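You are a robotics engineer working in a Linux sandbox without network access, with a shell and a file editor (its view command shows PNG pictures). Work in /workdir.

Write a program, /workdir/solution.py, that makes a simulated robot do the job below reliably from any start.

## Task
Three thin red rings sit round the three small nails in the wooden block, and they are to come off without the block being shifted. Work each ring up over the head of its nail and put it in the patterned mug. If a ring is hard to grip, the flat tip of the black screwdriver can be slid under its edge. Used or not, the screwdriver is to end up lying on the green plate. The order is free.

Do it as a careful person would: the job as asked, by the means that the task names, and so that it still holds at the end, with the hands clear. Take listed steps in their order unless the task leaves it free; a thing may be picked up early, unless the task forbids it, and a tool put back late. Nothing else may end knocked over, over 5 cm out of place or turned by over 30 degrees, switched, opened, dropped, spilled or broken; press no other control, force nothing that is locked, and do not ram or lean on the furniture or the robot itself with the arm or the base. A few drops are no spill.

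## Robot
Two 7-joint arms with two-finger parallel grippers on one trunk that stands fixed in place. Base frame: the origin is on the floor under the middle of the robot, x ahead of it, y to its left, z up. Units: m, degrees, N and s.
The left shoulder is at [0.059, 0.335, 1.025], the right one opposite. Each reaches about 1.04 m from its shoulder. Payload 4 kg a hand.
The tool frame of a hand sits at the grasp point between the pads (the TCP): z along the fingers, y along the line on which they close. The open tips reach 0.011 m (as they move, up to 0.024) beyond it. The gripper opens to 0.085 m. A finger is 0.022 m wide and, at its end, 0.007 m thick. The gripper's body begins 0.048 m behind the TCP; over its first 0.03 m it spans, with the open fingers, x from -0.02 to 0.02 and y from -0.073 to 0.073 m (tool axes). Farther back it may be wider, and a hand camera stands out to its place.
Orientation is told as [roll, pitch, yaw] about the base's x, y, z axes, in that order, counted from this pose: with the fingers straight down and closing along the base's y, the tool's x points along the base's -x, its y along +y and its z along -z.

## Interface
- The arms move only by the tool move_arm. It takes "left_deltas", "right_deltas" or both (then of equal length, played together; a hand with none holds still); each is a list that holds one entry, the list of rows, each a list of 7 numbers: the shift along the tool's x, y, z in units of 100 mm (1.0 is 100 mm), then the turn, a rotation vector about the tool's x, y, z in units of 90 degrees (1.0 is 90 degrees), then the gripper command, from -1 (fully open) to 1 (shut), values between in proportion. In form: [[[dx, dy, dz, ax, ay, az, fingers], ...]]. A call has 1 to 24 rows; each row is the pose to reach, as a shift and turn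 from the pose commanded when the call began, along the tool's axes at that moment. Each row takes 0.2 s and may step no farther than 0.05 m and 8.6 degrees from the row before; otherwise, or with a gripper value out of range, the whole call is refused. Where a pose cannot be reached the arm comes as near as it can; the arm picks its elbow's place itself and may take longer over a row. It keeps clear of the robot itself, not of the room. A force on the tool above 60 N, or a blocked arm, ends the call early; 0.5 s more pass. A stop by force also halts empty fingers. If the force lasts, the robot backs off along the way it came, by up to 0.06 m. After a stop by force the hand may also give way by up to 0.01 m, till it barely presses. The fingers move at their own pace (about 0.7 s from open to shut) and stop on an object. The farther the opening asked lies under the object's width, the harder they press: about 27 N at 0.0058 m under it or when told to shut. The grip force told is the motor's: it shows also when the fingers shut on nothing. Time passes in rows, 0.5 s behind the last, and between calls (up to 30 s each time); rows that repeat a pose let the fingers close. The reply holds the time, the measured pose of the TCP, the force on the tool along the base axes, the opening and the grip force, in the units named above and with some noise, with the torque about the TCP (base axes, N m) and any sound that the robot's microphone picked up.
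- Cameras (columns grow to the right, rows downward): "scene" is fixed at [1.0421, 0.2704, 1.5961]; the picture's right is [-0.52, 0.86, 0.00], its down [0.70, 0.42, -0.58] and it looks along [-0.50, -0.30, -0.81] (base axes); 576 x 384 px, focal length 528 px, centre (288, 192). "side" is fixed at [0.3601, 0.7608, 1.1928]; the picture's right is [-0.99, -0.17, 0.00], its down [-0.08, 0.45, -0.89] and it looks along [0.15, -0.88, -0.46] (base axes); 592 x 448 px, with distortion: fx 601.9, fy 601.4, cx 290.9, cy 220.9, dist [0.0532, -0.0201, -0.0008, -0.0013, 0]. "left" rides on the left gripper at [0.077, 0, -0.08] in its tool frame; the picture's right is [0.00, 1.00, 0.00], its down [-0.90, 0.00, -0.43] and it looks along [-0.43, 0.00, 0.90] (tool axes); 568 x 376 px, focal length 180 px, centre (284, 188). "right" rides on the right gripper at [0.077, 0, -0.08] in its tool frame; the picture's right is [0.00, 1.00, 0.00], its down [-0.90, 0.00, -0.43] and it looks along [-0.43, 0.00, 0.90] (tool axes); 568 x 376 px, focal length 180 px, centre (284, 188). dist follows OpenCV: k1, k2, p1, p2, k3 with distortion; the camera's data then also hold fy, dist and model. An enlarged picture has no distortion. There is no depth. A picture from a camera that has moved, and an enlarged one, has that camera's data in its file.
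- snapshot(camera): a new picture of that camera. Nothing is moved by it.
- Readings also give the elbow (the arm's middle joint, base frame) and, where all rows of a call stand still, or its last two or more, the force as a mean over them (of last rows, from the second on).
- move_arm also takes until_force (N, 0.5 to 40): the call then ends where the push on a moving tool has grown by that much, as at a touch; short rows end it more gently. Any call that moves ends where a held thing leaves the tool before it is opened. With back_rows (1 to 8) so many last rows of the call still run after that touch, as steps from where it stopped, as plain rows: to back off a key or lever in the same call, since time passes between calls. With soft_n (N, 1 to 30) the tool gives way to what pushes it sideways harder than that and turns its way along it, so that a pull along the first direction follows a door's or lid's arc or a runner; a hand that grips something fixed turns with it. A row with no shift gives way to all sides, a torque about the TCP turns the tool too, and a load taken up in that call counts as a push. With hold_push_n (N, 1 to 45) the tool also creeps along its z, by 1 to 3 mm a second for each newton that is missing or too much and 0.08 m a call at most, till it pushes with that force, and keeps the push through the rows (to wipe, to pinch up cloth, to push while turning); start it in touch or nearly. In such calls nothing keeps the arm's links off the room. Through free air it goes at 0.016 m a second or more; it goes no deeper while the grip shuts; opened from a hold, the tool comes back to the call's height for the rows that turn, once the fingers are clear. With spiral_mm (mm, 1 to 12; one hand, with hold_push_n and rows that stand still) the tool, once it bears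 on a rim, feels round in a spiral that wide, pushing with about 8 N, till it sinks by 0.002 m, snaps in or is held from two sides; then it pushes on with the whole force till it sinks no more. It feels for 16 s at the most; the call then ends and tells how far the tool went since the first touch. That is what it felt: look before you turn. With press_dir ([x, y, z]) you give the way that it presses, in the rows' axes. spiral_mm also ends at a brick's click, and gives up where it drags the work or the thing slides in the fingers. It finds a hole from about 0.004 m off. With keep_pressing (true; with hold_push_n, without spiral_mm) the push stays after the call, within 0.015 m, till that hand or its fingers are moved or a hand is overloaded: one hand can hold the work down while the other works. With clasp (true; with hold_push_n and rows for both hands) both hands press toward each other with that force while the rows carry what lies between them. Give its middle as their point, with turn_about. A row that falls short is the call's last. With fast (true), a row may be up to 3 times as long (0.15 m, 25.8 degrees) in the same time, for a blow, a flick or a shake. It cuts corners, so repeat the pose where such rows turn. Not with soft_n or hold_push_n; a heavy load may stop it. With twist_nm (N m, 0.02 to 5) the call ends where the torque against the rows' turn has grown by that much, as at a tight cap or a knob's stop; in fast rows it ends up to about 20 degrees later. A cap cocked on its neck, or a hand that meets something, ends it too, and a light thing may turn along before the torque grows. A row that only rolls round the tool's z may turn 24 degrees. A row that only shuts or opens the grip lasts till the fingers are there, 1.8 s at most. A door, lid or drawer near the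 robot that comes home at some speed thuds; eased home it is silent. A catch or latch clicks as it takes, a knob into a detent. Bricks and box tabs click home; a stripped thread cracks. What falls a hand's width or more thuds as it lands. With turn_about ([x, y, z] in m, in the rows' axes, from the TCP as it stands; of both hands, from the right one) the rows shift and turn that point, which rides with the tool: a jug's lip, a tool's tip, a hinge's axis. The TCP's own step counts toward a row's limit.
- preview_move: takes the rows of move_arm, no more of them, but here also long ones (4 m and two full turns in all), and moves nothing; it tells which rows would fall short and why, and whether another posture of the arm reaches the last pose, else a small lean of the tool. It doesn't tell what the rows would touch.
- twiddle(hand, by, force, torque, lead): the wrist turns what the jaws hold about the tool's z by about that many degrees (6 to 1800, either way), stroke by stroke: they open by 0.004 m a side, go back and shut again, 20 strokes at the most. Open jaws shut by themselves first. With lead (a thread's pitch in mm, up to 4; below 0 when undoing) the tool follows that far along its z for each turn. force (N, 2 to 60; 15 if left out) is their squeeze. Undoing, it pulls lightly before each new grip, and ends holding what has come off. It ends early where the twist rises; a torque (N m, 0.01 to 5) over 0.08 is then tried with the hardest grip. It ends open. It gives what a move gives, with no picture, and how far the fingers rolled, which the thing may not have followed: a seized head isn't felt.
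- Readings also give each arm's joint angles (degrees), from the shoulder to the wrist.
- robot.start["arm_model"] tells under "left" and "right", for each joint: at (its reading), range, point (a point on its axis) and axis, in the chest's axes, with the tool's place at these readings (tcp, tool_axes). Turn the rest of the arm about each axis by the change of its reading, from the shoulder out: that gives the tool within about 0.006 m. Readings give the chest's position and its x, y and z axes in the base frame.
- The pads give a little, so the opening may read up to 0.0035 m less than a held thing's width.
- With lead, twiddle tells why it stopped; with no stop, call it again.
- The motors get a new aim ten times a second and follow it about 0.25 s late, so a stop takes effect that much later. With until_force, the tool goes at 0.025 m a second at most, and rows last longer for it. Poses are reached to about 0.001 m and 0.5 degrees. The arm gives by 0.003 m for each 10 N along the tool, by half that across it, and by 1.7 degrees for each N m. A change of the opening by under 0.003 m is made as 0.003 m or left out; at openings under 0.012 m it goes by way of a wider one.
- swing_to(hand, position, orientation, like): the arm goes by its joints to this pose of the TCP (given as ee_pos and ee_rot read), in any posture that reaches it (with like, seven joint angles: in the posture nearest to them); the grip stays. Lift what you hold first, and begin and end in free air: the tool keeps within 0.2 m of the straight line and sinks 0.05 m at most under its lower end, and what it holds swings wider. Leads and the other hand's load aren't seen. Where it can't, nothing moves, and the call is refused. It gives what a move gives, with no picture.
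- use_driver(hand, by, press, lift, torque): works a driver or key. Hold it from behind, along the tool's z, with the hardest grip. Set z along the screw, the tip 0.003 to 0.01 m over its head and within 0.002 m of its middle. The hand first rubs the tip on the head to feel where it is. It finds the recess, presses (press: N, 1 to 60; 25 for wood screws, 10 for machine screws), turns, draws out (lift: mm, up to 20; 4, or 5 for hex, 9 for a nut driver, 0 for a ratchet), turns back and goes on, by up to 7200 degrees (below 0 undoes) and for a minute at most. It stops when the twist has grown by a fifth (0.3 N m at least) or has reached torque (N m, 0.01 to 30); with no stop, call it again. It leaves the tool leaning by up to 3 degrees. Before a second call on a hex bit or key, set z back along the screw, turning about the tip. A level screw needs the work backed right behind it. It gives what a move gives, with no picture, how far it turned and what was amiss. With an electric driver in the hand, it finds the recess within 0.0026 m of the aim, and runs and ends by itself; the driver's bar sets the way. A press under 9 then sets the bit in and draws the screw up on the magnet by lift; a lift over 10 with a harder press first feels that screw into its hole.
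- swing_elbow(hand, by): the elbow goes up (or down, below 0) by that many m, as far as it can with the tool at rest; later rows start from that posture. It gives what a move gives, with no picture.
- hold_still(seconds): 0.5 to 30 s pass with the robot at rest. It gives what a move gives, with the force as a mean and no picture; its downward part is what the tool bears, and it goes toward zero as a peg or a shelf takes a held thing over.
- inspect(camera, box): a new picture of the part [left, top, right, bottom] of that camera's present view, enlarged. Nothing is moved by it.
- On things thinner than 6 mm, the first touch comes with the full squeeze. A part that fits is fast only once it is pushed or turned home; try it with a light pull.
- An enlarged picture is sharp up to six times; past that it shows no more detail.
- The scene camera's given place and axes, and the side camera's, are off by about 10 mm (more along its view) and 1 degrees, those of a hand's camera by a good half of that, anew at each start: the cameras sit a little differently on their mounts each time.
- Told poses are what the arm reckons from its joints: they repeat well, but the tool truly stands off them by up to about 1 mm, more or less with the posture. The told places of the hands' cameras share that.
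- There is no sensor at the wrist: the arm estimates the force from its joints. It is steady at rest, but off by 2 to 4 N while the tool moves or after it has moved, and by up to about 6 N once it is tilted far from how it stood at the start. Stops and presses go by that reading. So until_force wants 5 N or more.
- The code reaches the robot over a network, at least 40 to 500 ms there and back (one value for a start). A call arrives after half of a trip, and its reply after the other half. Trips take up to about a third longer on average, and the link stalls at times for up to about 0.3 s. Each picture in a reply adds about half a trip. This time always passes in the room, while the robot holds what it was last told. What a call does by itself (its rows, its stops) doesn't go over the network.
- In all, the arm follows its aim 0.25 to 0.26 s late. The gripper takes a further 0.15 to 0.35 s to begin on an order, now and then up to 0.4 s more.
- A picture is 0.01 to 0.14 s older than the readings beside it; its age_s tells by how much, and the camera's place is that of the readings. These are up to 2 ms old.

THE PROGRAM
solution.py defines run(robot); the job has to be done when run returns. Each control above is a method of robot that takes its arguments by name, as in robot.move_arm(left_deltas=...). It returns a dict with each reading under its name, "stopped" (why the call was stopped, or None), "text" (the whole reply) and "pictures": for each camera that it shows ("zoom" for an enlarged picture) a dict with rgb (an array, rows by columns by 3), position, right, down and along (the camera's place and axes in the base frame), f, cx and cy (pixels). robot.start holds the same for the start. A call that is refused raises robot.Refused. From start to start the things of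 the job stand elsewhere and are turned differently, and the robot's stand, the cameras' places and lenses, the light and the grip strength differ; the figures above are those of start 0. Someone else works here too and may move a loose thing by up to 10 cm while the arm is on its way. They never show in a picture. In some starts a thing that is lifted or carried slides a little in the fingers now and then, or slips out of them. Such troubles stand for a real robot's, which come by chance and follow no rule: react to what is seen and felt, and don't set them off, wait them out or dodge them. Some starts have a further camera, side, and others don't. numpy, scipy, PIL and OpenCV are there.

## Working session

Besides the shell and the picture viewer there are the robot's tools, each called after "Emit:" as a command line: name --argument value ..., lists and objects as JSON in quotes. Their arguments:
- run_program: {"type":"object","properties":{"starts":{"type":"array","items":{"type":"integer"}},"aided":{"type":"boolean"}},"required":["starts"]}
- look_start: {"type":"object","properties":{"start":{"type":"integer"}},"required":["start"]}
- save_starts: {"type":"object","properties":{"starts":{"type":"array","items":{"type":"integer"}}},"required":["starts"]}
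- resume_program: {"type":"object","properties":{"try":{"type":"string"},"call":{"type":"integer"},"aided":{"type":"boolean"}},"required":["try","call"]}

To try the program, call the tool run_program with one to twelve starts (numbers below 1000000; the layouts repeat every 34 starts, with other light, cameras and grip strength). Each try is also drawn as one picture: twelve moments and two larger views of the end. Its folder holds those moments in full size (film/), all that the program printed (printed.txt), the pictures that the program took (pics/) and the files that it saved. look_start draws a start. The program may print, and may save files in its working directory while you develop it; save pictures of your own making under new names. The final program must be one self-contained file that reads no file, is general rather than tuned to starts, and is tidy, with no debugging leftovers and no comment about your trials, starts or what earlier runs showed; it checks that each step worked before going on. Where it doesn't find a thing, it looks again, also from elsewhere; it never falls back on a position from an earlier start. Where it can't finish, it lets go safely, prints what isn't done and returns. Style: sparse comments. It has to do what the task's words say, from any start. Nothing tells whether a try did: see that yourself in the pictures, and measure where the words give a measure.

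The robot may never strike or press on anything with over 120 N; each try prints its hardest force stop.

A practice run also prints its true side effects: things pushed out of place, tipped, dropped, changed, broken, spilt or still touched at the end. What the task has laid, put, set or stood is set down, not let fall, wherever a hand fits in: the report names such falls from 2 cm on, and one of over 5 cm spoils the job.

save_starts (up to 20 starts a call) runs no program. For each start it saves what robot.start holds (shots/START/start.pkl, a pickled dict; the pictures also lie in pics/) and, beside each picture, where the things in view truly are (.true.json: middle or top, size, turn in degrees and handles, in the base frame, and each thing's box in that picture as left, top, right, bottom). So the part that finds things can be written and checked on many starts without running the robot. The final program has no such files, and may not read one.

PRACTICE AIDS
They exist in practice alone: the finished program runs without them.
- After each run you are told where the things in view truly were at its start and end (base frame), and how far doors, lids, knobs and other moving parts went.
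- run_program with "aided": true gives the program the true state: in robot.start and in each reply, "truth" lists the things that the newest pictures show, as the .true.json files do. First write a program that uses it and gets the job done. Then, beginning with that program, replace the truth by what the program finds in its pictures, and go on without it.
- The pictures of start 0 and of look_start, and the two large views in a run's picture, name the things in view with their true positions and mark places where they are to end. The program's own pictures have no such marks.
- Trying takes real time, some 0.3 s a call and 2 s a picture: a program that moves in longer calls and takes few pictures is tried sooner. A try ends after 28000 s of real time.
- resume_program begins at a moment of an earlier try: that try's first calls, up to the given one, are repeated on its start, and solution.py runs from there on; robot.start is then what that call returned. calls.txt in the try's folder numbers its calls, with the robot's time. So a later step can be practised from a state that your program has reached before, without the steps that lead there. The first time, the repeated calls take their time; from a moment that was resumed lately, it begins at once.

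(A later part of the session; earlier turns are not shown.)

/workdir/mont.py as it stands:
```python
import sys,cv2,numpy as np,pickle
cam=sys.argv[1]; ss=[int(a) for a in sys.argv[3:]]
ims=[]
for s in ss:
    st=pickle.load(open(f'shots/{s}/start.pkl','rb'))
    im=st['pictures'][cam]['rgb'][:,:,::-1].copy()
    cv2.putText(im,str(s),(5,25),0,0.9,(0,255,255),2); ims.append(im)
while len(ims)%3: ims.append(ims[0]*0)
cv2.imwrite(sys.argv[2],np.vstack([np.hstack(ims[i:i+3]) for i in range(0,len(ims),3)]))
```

View /workdir/v/a.png

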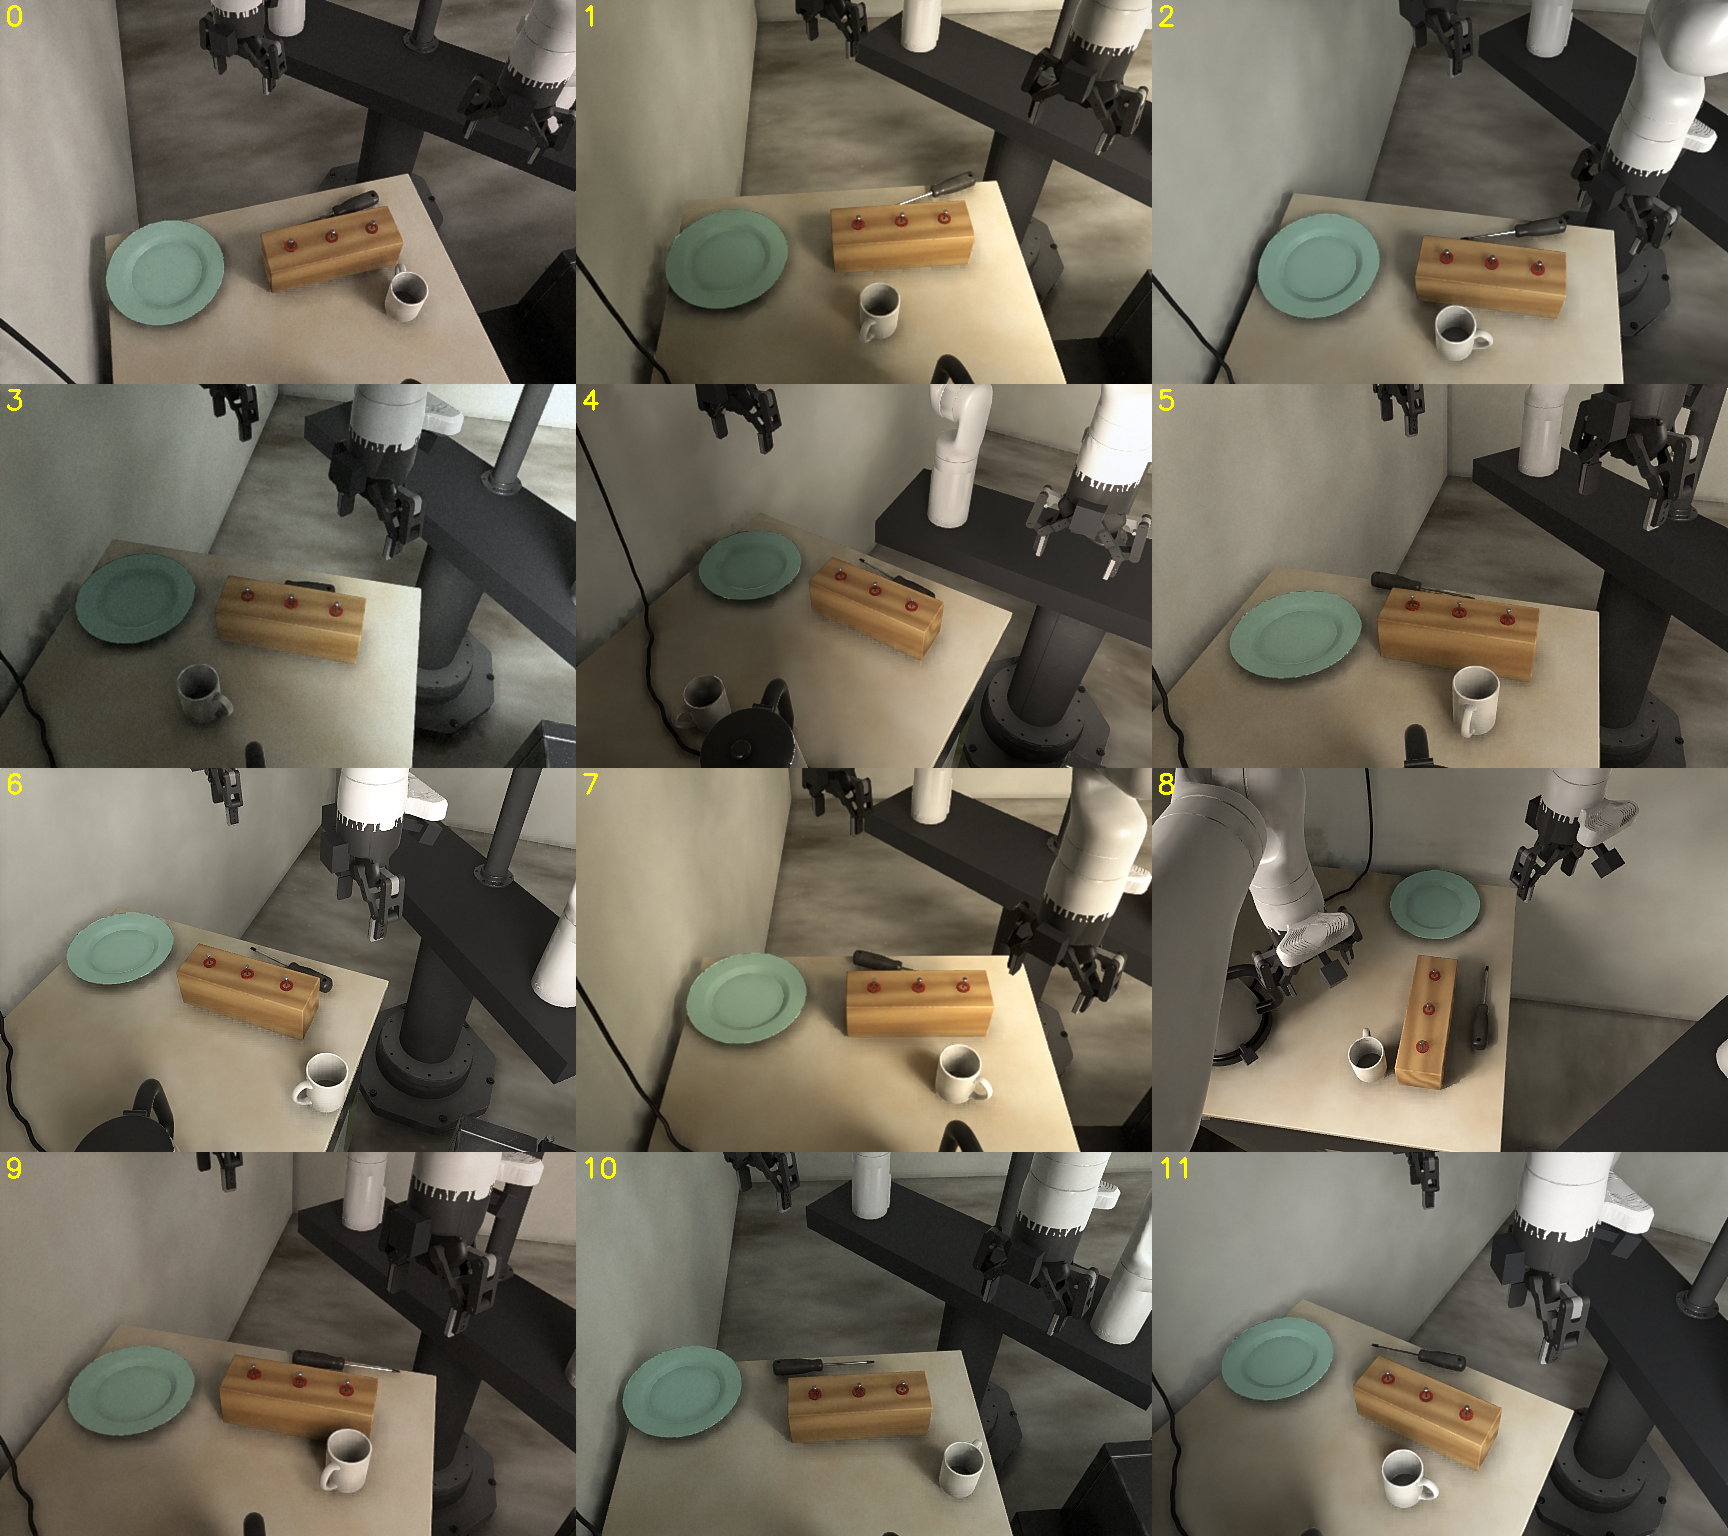

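View /workdir/v/b.png

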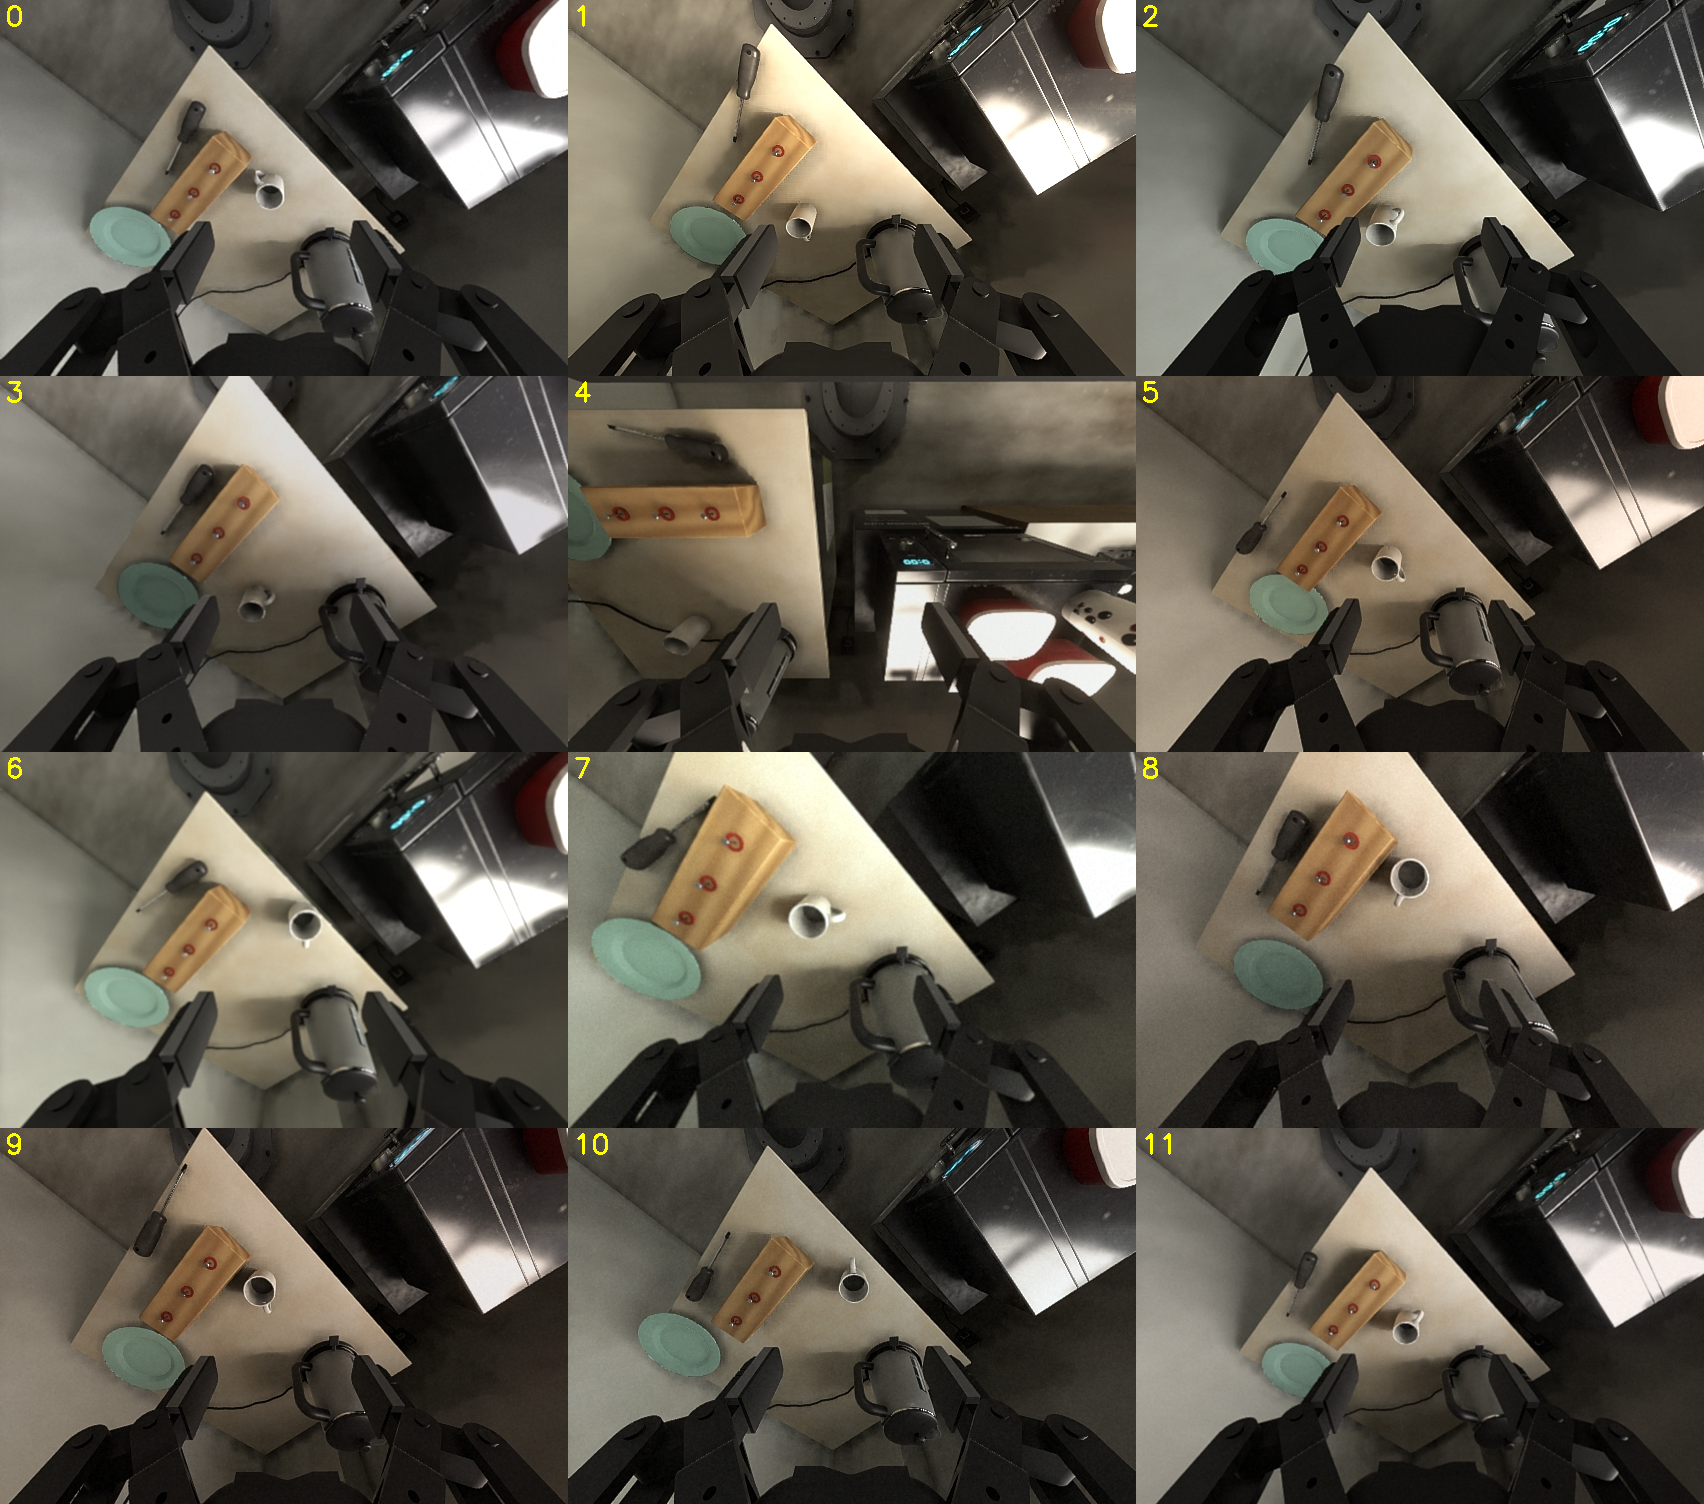

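```bash
cd /workdir; python3 mont.py scene v/a.png 12 13 14 15 16 17 18 19 20 21 22 23;  python3 mont.py scene v/b.png 24 25 26 27 28 29 30 31 32 33; python3 mont.py right v/c.png 0 4 5 7 12 15 16 17 19 25 26 33
```

```text
(no output)
```

View /workdir/v/a.png

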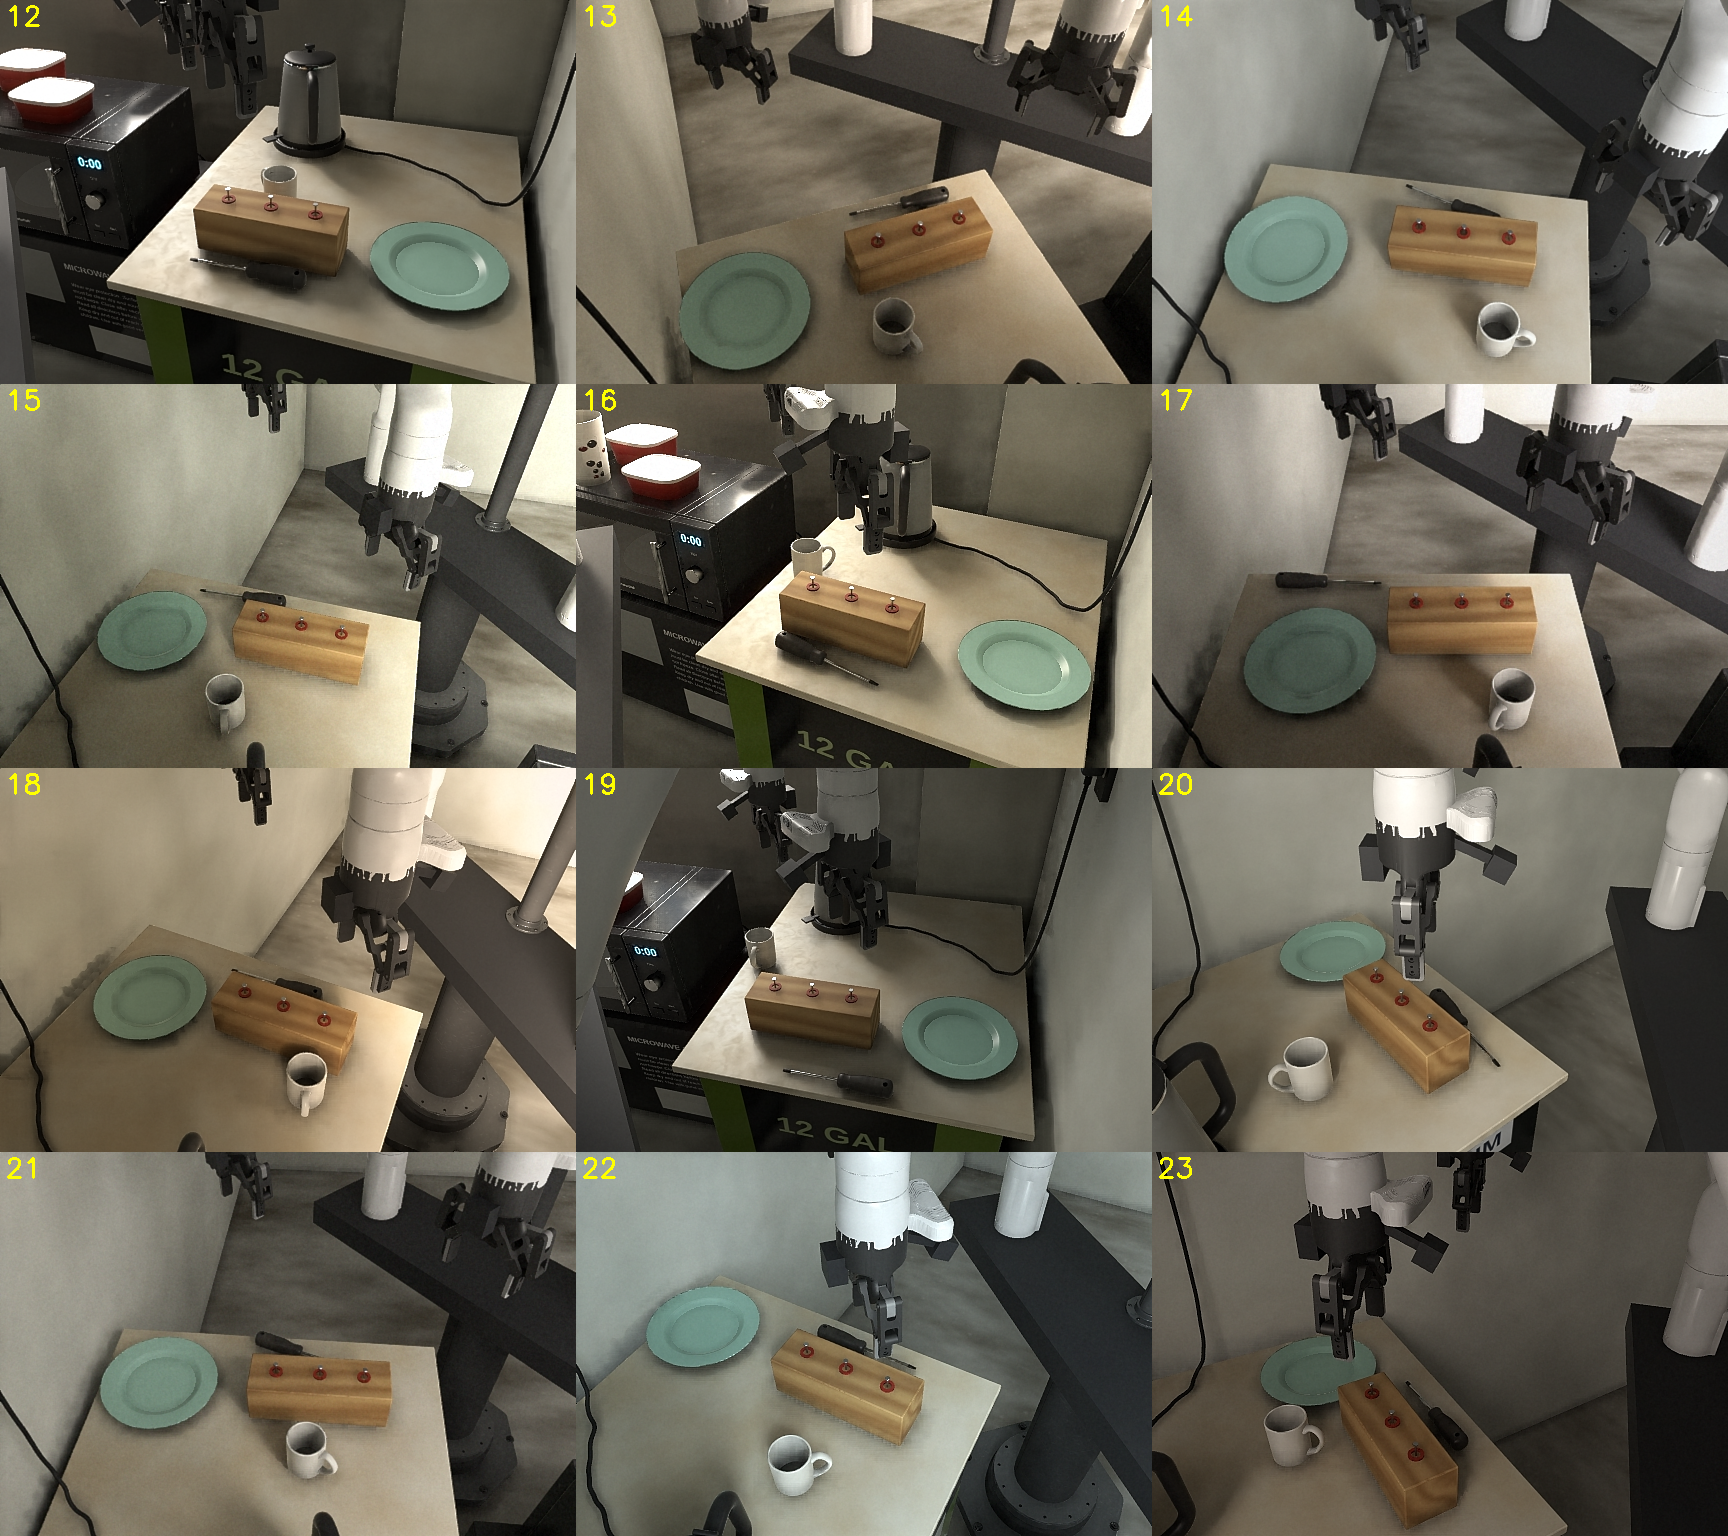

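View /workdir/v/b.png

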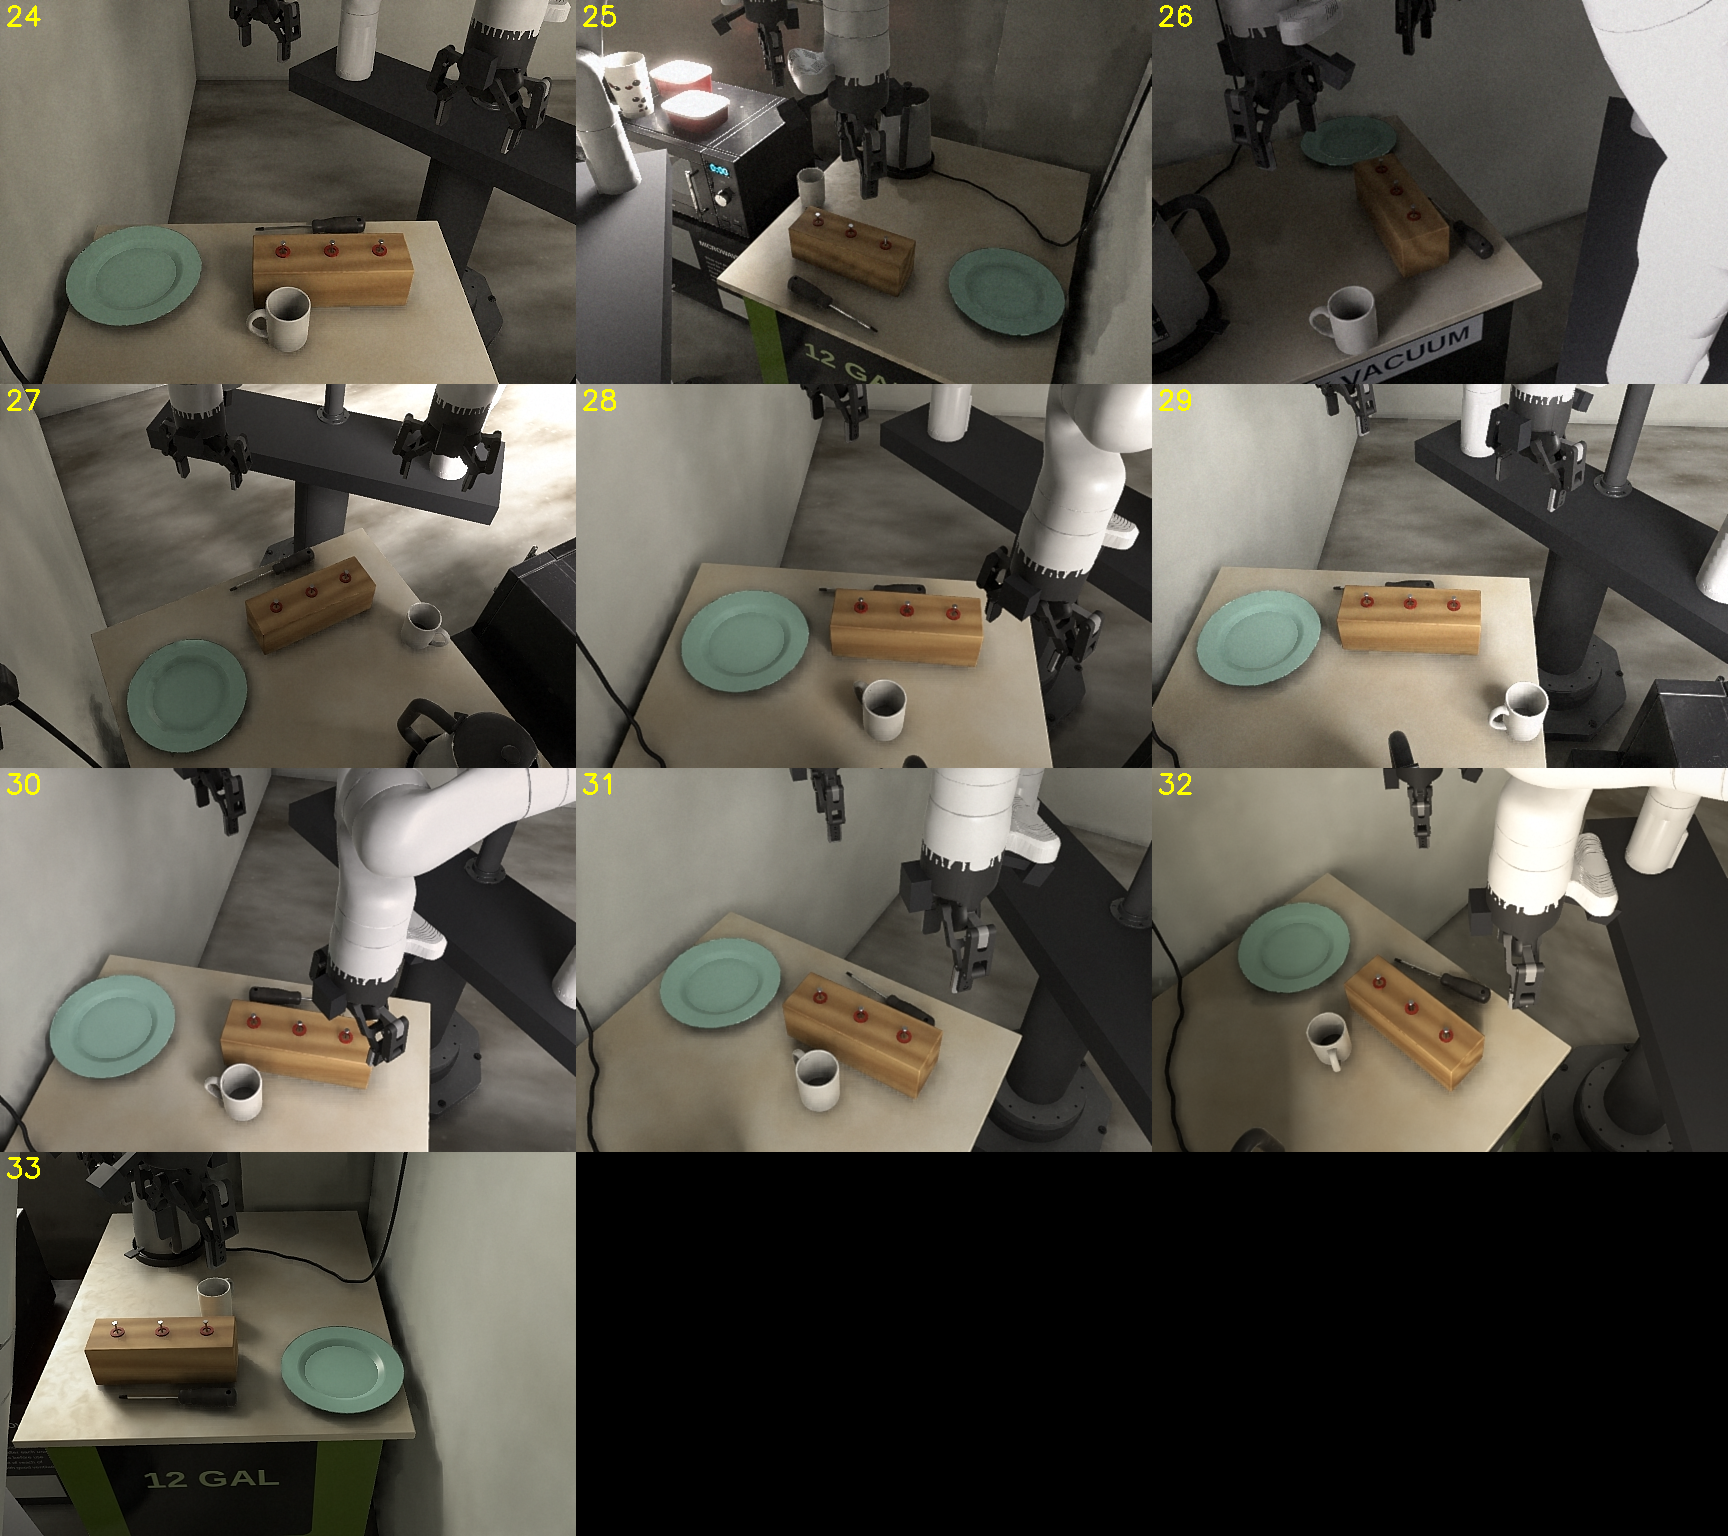

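View /workdir/v/c.png

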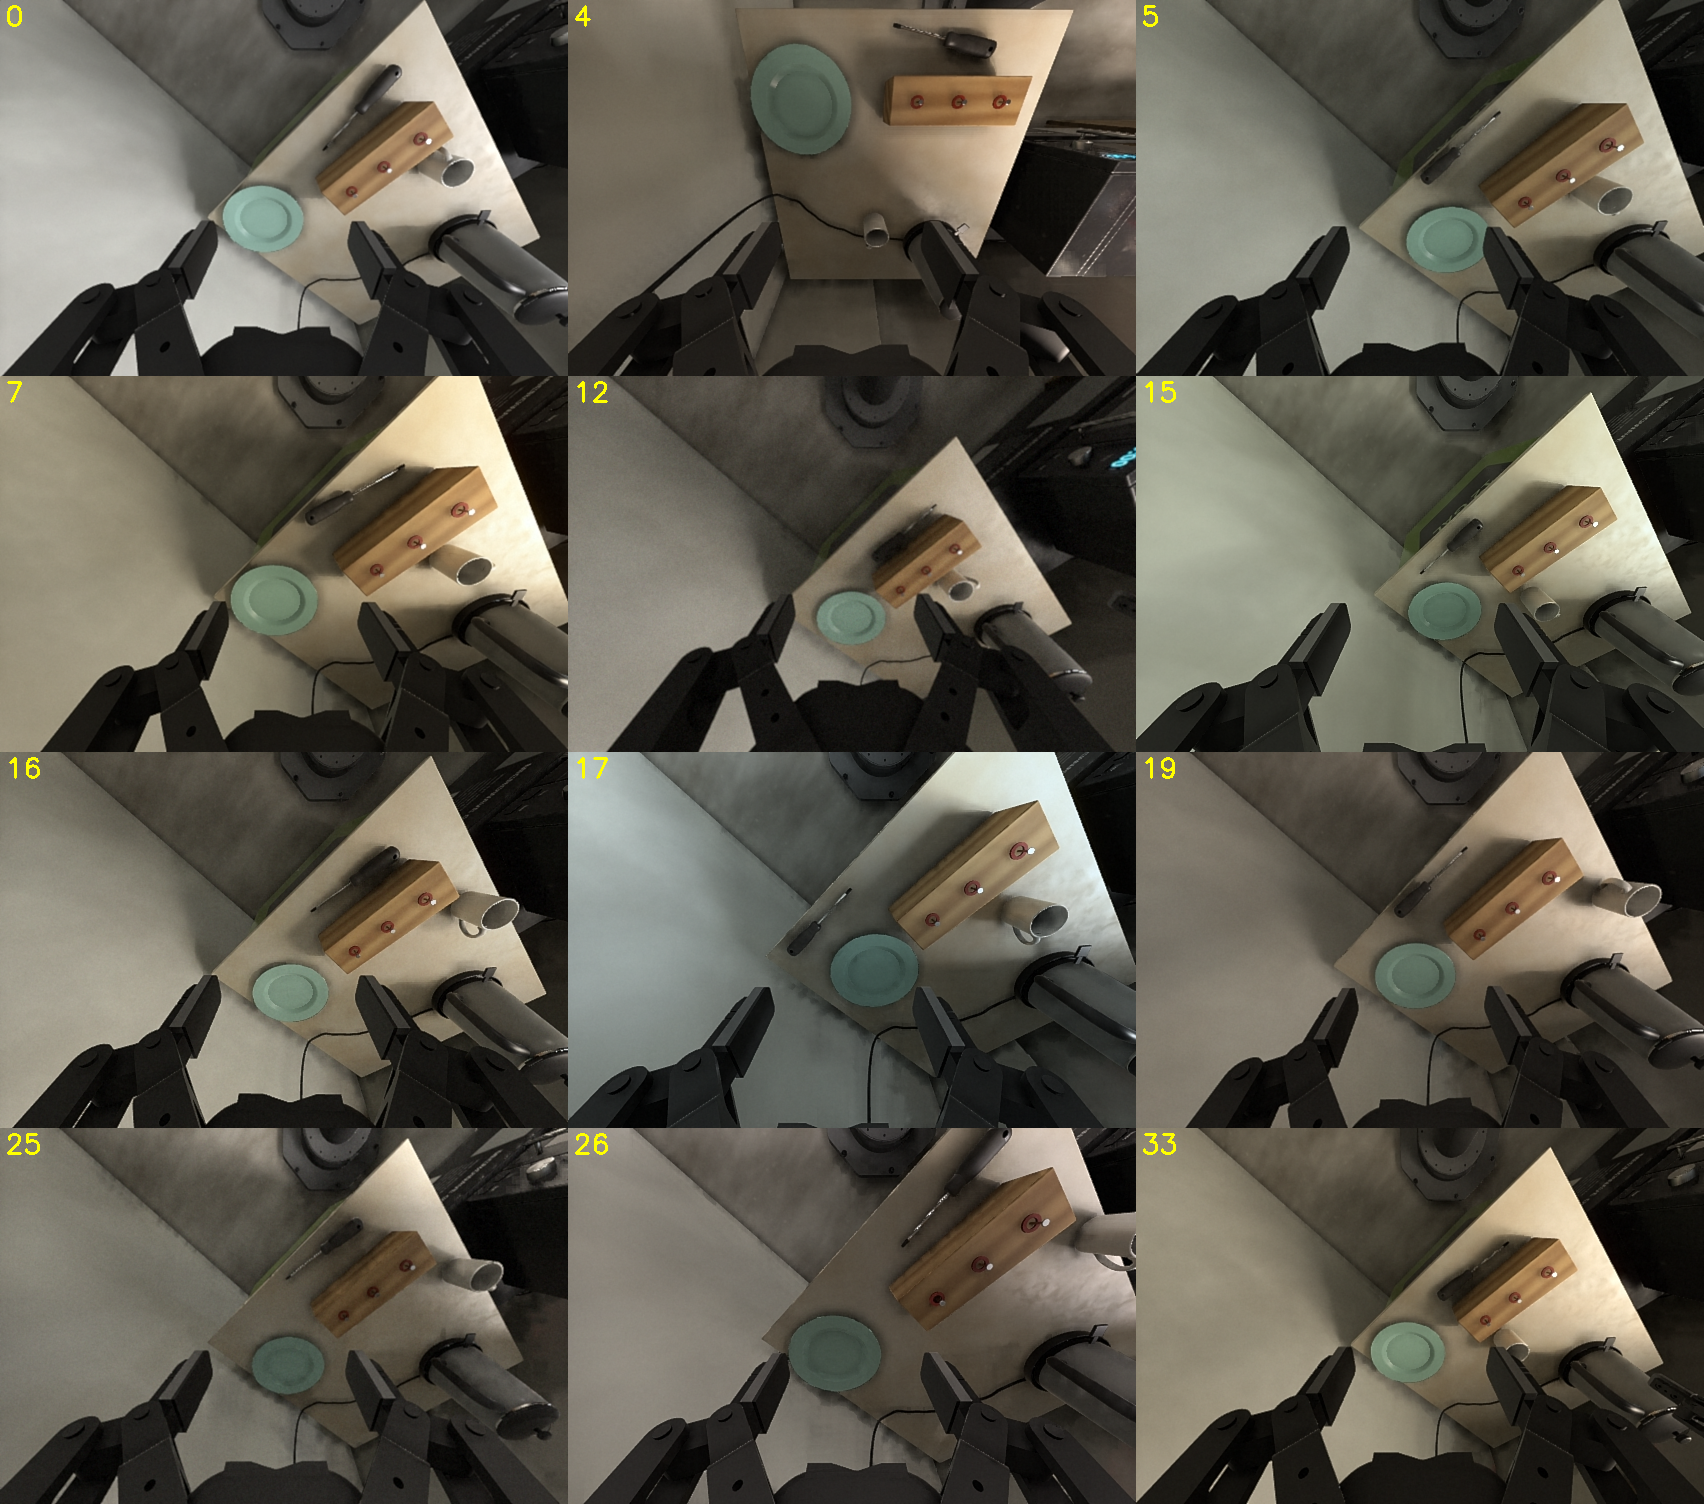

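```bash
cd /workdir; mkdir -p exp; cat > exp/base.py <<'E'
import numpy as np, cv2, pickle
from scipy.spatial.transform import Rotation as Rot
DOWN=np.diag([-1.,1,-1])
def rot(yaw=0,roll=0,pitch=0): return Rot.from_euler('xyz',[roll,pitch,yaw],degrees=True).as_matrix()@DOWN
def gcmd(w): return float(np.clip(1-2*w/0.085,-1,1))
class Arm:
    def __init__(s,robot,name):
        s.robot=robot;s.name=name;s.r=robot.start;s.w=s.r[name+'_grip_width']
    @property
    def p(s): return np.array(s.r[s.name+'_ee_pos'])
    @property
    def R(s): return Rot.from_euler('xyz',s.r[s.name+'_ee_rot'],degrees=True).as_matrix()@DOWN
    def go(s,p=None,R=None,w=None,step=0.04,hold=0,**kw):
        p=s.p if p is None else np.array(p,float); R=s.R if R is None else R
        if w is not None: s.w=w
        while True:
            d=s.R.T@(p-s.p); rv=np.degrees(Rot.from_matrix(s.R.T@R).as_rotvec())
            n=max(1,int(np.ceil(max(np.linalg.norm(d)/step,np.linalg.norm(rv)/8))))
            rows=[[*(d*10*k/n),*(rv/90*k/n),gcmd(s.w)] for k in range(1,n+1)]
            rows+= [rows[-1]]*hold
            s.r=s.robot.move_arm(**{s.name+'_deltas':[[[float(x) for x in r] for r in rows[:24]]]},**kw)
            s.log()
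            if len(rows)<=24 or s.r['stopped']: return s.r
    def grip(s,w,n=3):
        s.w=w
        s.r=s.robot.move_arm(**{s.name+'_deltas':[[[0,0,0,0,0,0,gcmd(w)]]*n]}); s.log()
    def log(s):
        n=s.name;r=s.r
        print(r['time'],n,r[n+'_ee_pos'],r[n+'_ee_rot'],'F',r[n+'_wrist_force'],'w',r[n+'_grip_width'],r[n+'_finger_force'],r['stopped'],list(r['pictures']))
def proj(pic,P):
    d=np.array(P)-pic['position'];z=d@pic['along']
    return np.array([pic['cx']+pic['f']*(d@pic['right'])/z,pic['cy']+pic['f']*(d@pic['down'])/z])
def zoom(robot,cam,P,half,name):
    pic=robot.snapshot(camera=cam)['pictures'][cam]
    u,v=proj(pic,P);H,W=pic['rgb'].shape[:2]
    r=robot.inspect(camera=cam,box=[int(max(0,u-half*1.5)),int(max(0,v-half)),int(min(W,u+half*1.5)),int(min(H,v+half))])
    z=r['pictures']['zoom'];print(name,z['rgb'].shape,z['f'],z['cx'],z['cy'])
    cv2.imwrite(name+'.png',z['rgb'][:,:,::-1]);return z
def things(r,name): return [t for t in (r['truth']['things'] if isinstance(r['truth'],dict) else r['truth']) if t['name']==name]
E
cat > exp/e1.py <<'E'
def run(robot):
    print(str(robot.start['truth'])[:600])
    L=Arm(robot,'left')
    rings=[np.array(t['centre']) for t in things(robot.start,'hose washer')]
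    mug=np.array([0.590,0.245,0.739])
    c=rings[0]
    R=rot(0)
    r=L.go(c+[0,0,0.10],R,0.034)
    print(r['text'])
    zoom(robot,'left',c,35,'z_ring_a')
    zoom(robot,'left',mug,60,'z_mug')
    zoom(robot,'left',[0.476,0.033,0.673],90,'z_sd')
    zoom(robot,'side',c,30,'z_side_ring')
    L.go(c+[0,0,0.030])
    zoom(robot,'left',c,45,'z_ring_b')
    r=L.go(c+[0,0,0.015],step=0.002,until_force=5)
    print(r['text'])
    zoom(robot,'side',c+[0,0,0.03],60,'z_side_b')
    L.go(L.p+[0,0,0.0015])
    L.grip(0.028)
    L.grip(0.023)
    zoom(robot,'left',c,45,'z_ring_c')
    L.go(L.p+[0,0,0.012],step=0.004)
    zoom(robot,'left',L.p-[0,0,0.022],45,'z_ring_d')
    zoom(robot,'side',L.p-[0,0,0.022],40,'z_side_d')
    r=L.go(L.p+[0,0,0.03],step=0.004)
    zoom(robot,'left',L.p-[0,0,0.022],45,'z_ring_e')
    print(things(r,'hose washer'))
    L.go(mug+[0,0,0.07])
    zoom(robot,'left',mug,80,'z_mug_b')
    r=L.go(mug+[0,0,-0.04],step=0.003,until_force=5)
    zoom(robot,'side',mug,80,'z_side_mug')
    L.go(L.p+[0,0,0.006])
    L.grip(0.028)
    r=L.go(mug+[0,0,0.07])
    zoom(robot,'left',mug,80,'z_mug_c')
E
cat exp/base.py exp/e1.py > solution.py
```

```text
(no output)
```

Emit:
run_program --starts '[0]' --aided true

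```text
start 0: the program ran to its end; ended at 29 s after 40 calls; force stops 0; side effects: none; picture: runs/003_start0/film.png
truly, at the start (base frame, m): hose washer middle [0.516, 0.134, 0.749], turned -135.0 degrees; mug middle [0.578, 0.236, 0.698], turned -143.0 degrees; hose washer middle [0.573, 0.078, 0.749], turned -135.0 degrees; hose washer middle [0.629, 0.021, 0.749], turned -90.0 degrees; flat screwdriver middle [0.476, 0.033, 0.673], turned -37.0 degrees; plate middle [0.765, -0.185, 0.669], turned 171.0 degrees; first nail middle [0.516, 0.134, 0.761], slid to 0.0 (shut 0.0, open 0.022); third nail middle [0.629, 0.021, 0.761], slid to 0.0 (shut 0.0, open 0.022); second nail middle [0.573, 0.078, 0.761], slid to 0.0 (shut 0.0, open 0.022); blocking with nails middle [0.573, 0.078, 0.702], turned -135.0 degrees; kettle lid middle [0.834, 0.416, 0.873], turned to -0.0 degrees (shut 0.0, open 82.0); kettle switch middle [0.724, 0.41, 0.696], turned to 0.0 degrees (shut 0.0, open 14.0)
truly, at the end (base frame, m): hose washer middle [0.594, 0.243, 0.666], turned -141.0 degrees; mug middle [0.58, 0.236, 0.698], turned -148.0 degrees; hose washer middle [0.572, 0.078, 0.749], turned -135.0 degrees; hose washer middle [0.628, 0.022, 0.749], turned -90.0 degrees; flat screwdriver middle [0.476, 0.033, 0.673], turned -37.0 degrees; plate middle [0.765, -0.185, 0.669], turned 171.0 degrees; first nail middle [0.516, 0.135, 0.761], slid to -0.0 (shut 0.0, open 0.022); second nail middle [0.573, 0.078, 0.761], slid to -0.0 (shut 0.0, open 0.022); blocking with nails middle [0.573, 0.078, 0.702], turned -135.0 degrees; third nail middle [0.629, 0.021, 0.761], slid to -0.0 (shut 0.0, open 0.022); kettle switch middle [0.724, 0.41, 0.696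], turned to 0.0 degrees (shut 0.0, open 14.0); plywood board middle [0.799, 0.163, 0.649], turned -135.0 degrees; kettle middle [0.822, 0.391, 0.772], turned -115.0 degrees; kettle lid middle [0.834, 0.416, 0.873], turned to -0.0 degrees (shut 0.0, open 82.0); kettle base middle [0.835, 0.419, 0.669], turned -115.0 degrees; microwave time dial middle [0.315, 0.494, 0.597], turned to -0.0 degrees (shut 0.0, open 330.0)
truly, parts that move: first nail slides from 0 (shut) to 22 (open) mm: 0 at the start, 0 to 0 on the way, -0 at the end; third nail slides from 0 (shut) to 22 (open) mm: 0 at the start, 0 to 0 on the way, -0 at the end; second nail slides from 0 (shut) to 22 (open) mm: 0 at the start, 0 to 0 on the way, -0 at the end; kettle lid turns from 0 (shut) to 82 (open) degrees: -0 at the start, -0 to -0 on the way, -0 at the end; kettle switch turns from 0 (shut) to 14 (open) degrees: 0 at the start, 0 to 0 on the way, 0 at the end; microwave time dial turns from 0 (shut) to 330 (open) degrees: -0 at the start, -0 to -0 on the way, -0 at the end
ht_ee_rot: [0.1, 0.0, 0.0]
right_wrist_force: [-0.1, -0.1, -0.2]
right_torque: [0.01, -0.1, -0.08]
right_grip_width: 0.0853
right_finger_force: 0.1
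right_joint angles: [2.3, 33.7, -38.2, 72.1, 20.2, 80.7, 141.1]
right_elbow: [0.29, -0.3269, 1.377]
left joints allow a turn about the tool's z of: [70.0, -360.0]
chest position: [-0.0, 0.0001, 1.0247]
chest axes: [[1.0, 0.0, 0.0], [0.0, 1.0, 0.0], [0.0, 0.0, 1.0]]
stopped in row 7 (left hand): the force on the tool changed by as much as was asked; the commanded pose now lies on the row's line, as far along as the tool got
z_side_b (450, 592, 3) 1984.2 426.7 43.7
8.4 left [0.5159, 0.1327, 0.7719] [-0.2, 0.0, 0.3] F [-0.4, 0.8, 0.8] w 0.0338 0.0 None []
9.7 left [0.5159, 0.1327, 0.7718] [-0.2, 0.0, 0.3] F [-0.1, 0.6, 0.6] w 0.0281 0.1 None []
11.3 left [0.5159, 0.1327, 0.7719] [-0.2, 0.0, 0.3] F [-0.2, 0.5, 1.0] w 0.0248 4.0 None []
z_ring_c (376, 568, 3) 753.9 273.6 41.8
12.9 left [0.5158, 0.1332, 0.7833] [-0.2, 0.0, 0.3] F [0.0, -1.1, -0.8] w 0.0248 3.6 None []
z_ring_d (376, 568, 3) 753.9 281.9 37.6
z_side_d (450, 592, 3) 2974.9 487.7 -101.4
15.6 left [0.516, 0.133, 0.8136] [-0.2, 0.0, 0.3] F [-0.5, 1.3, -2.4] w 0.0248 4.0 None []
z_ring_e (376, 568, 3) 753.9 281.9 37.6
[{'name': 'hose washer', 'centre': [0.516, 0.132, 0.791], 'size': [0.025, 0.025, 0.004], 'yaw': -137.0, 'tilt': 0, 'foot_top_z': [0.789, 0.792]}, {'name': 'hose washer', 'centre': [0.573, 0.078, 0.749], 'size': [0.025, 0.025, 0.004], 'yaw': -135.0, 'tilt': 0, 'foot_top_z': [0.747, 0.75]}, {'name': 'hose washer', 'centre': [0.629, 0.021, 0.749], 'size': [0.025, 0.025, 0.004], 'yaw': -90.0, 'tilt': 0, 'foot_top_z': [0.747, 0.75]}]
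17.2 left [0.5899, 0.245, 0.8088] [-0.3, 0.2, 0.2] F [0.2, -1.2, 0.3] w 0.0248 3.9 None []
z_mug_b (376, 568, 3) 424.1 284.0 176.2
22.8 left [0.5908, 0.2447, 0.7384] [-0.2, 0.0, 0.3] F [-0.2, 0.2, 1.3] w 0.0248 4.2 None []
25.1 left [0.5924, 0.2448, 0.724] [-0.7, -0.6, 0.2] F [-1.9, 0.6, 0.0] w 0.0248 3.7 stopped in row 9 (left hand): the force on the tool changed by as much as was asked; the commanded pose now lies on the row's line, as far along as the tool got []
z_side_mug (450, 592, 3) 1498.7 598.8 -97.3
26.1 left [0.5928, 0.2436, 0.7299] [-0.7, -0.6, 0.2] F [0.4, 0.4, -1.7] w 0.0248 3.6 None []
27.3 left [0.5929, 0.2436, 0.73] [-0.7, -0.6, 0.2] F [0.9, 1.1, -1.9] w 0.0284 0.1 None []
28.4 left [0.5905, 0.245, 0.8093] [-0.6, -0.7, 0.2] F [0.7, 0.5, 0.8] w 0.0284 0.1 None []
z_mug_c (376, 568, 3) 424.1 284.0 180.9
```

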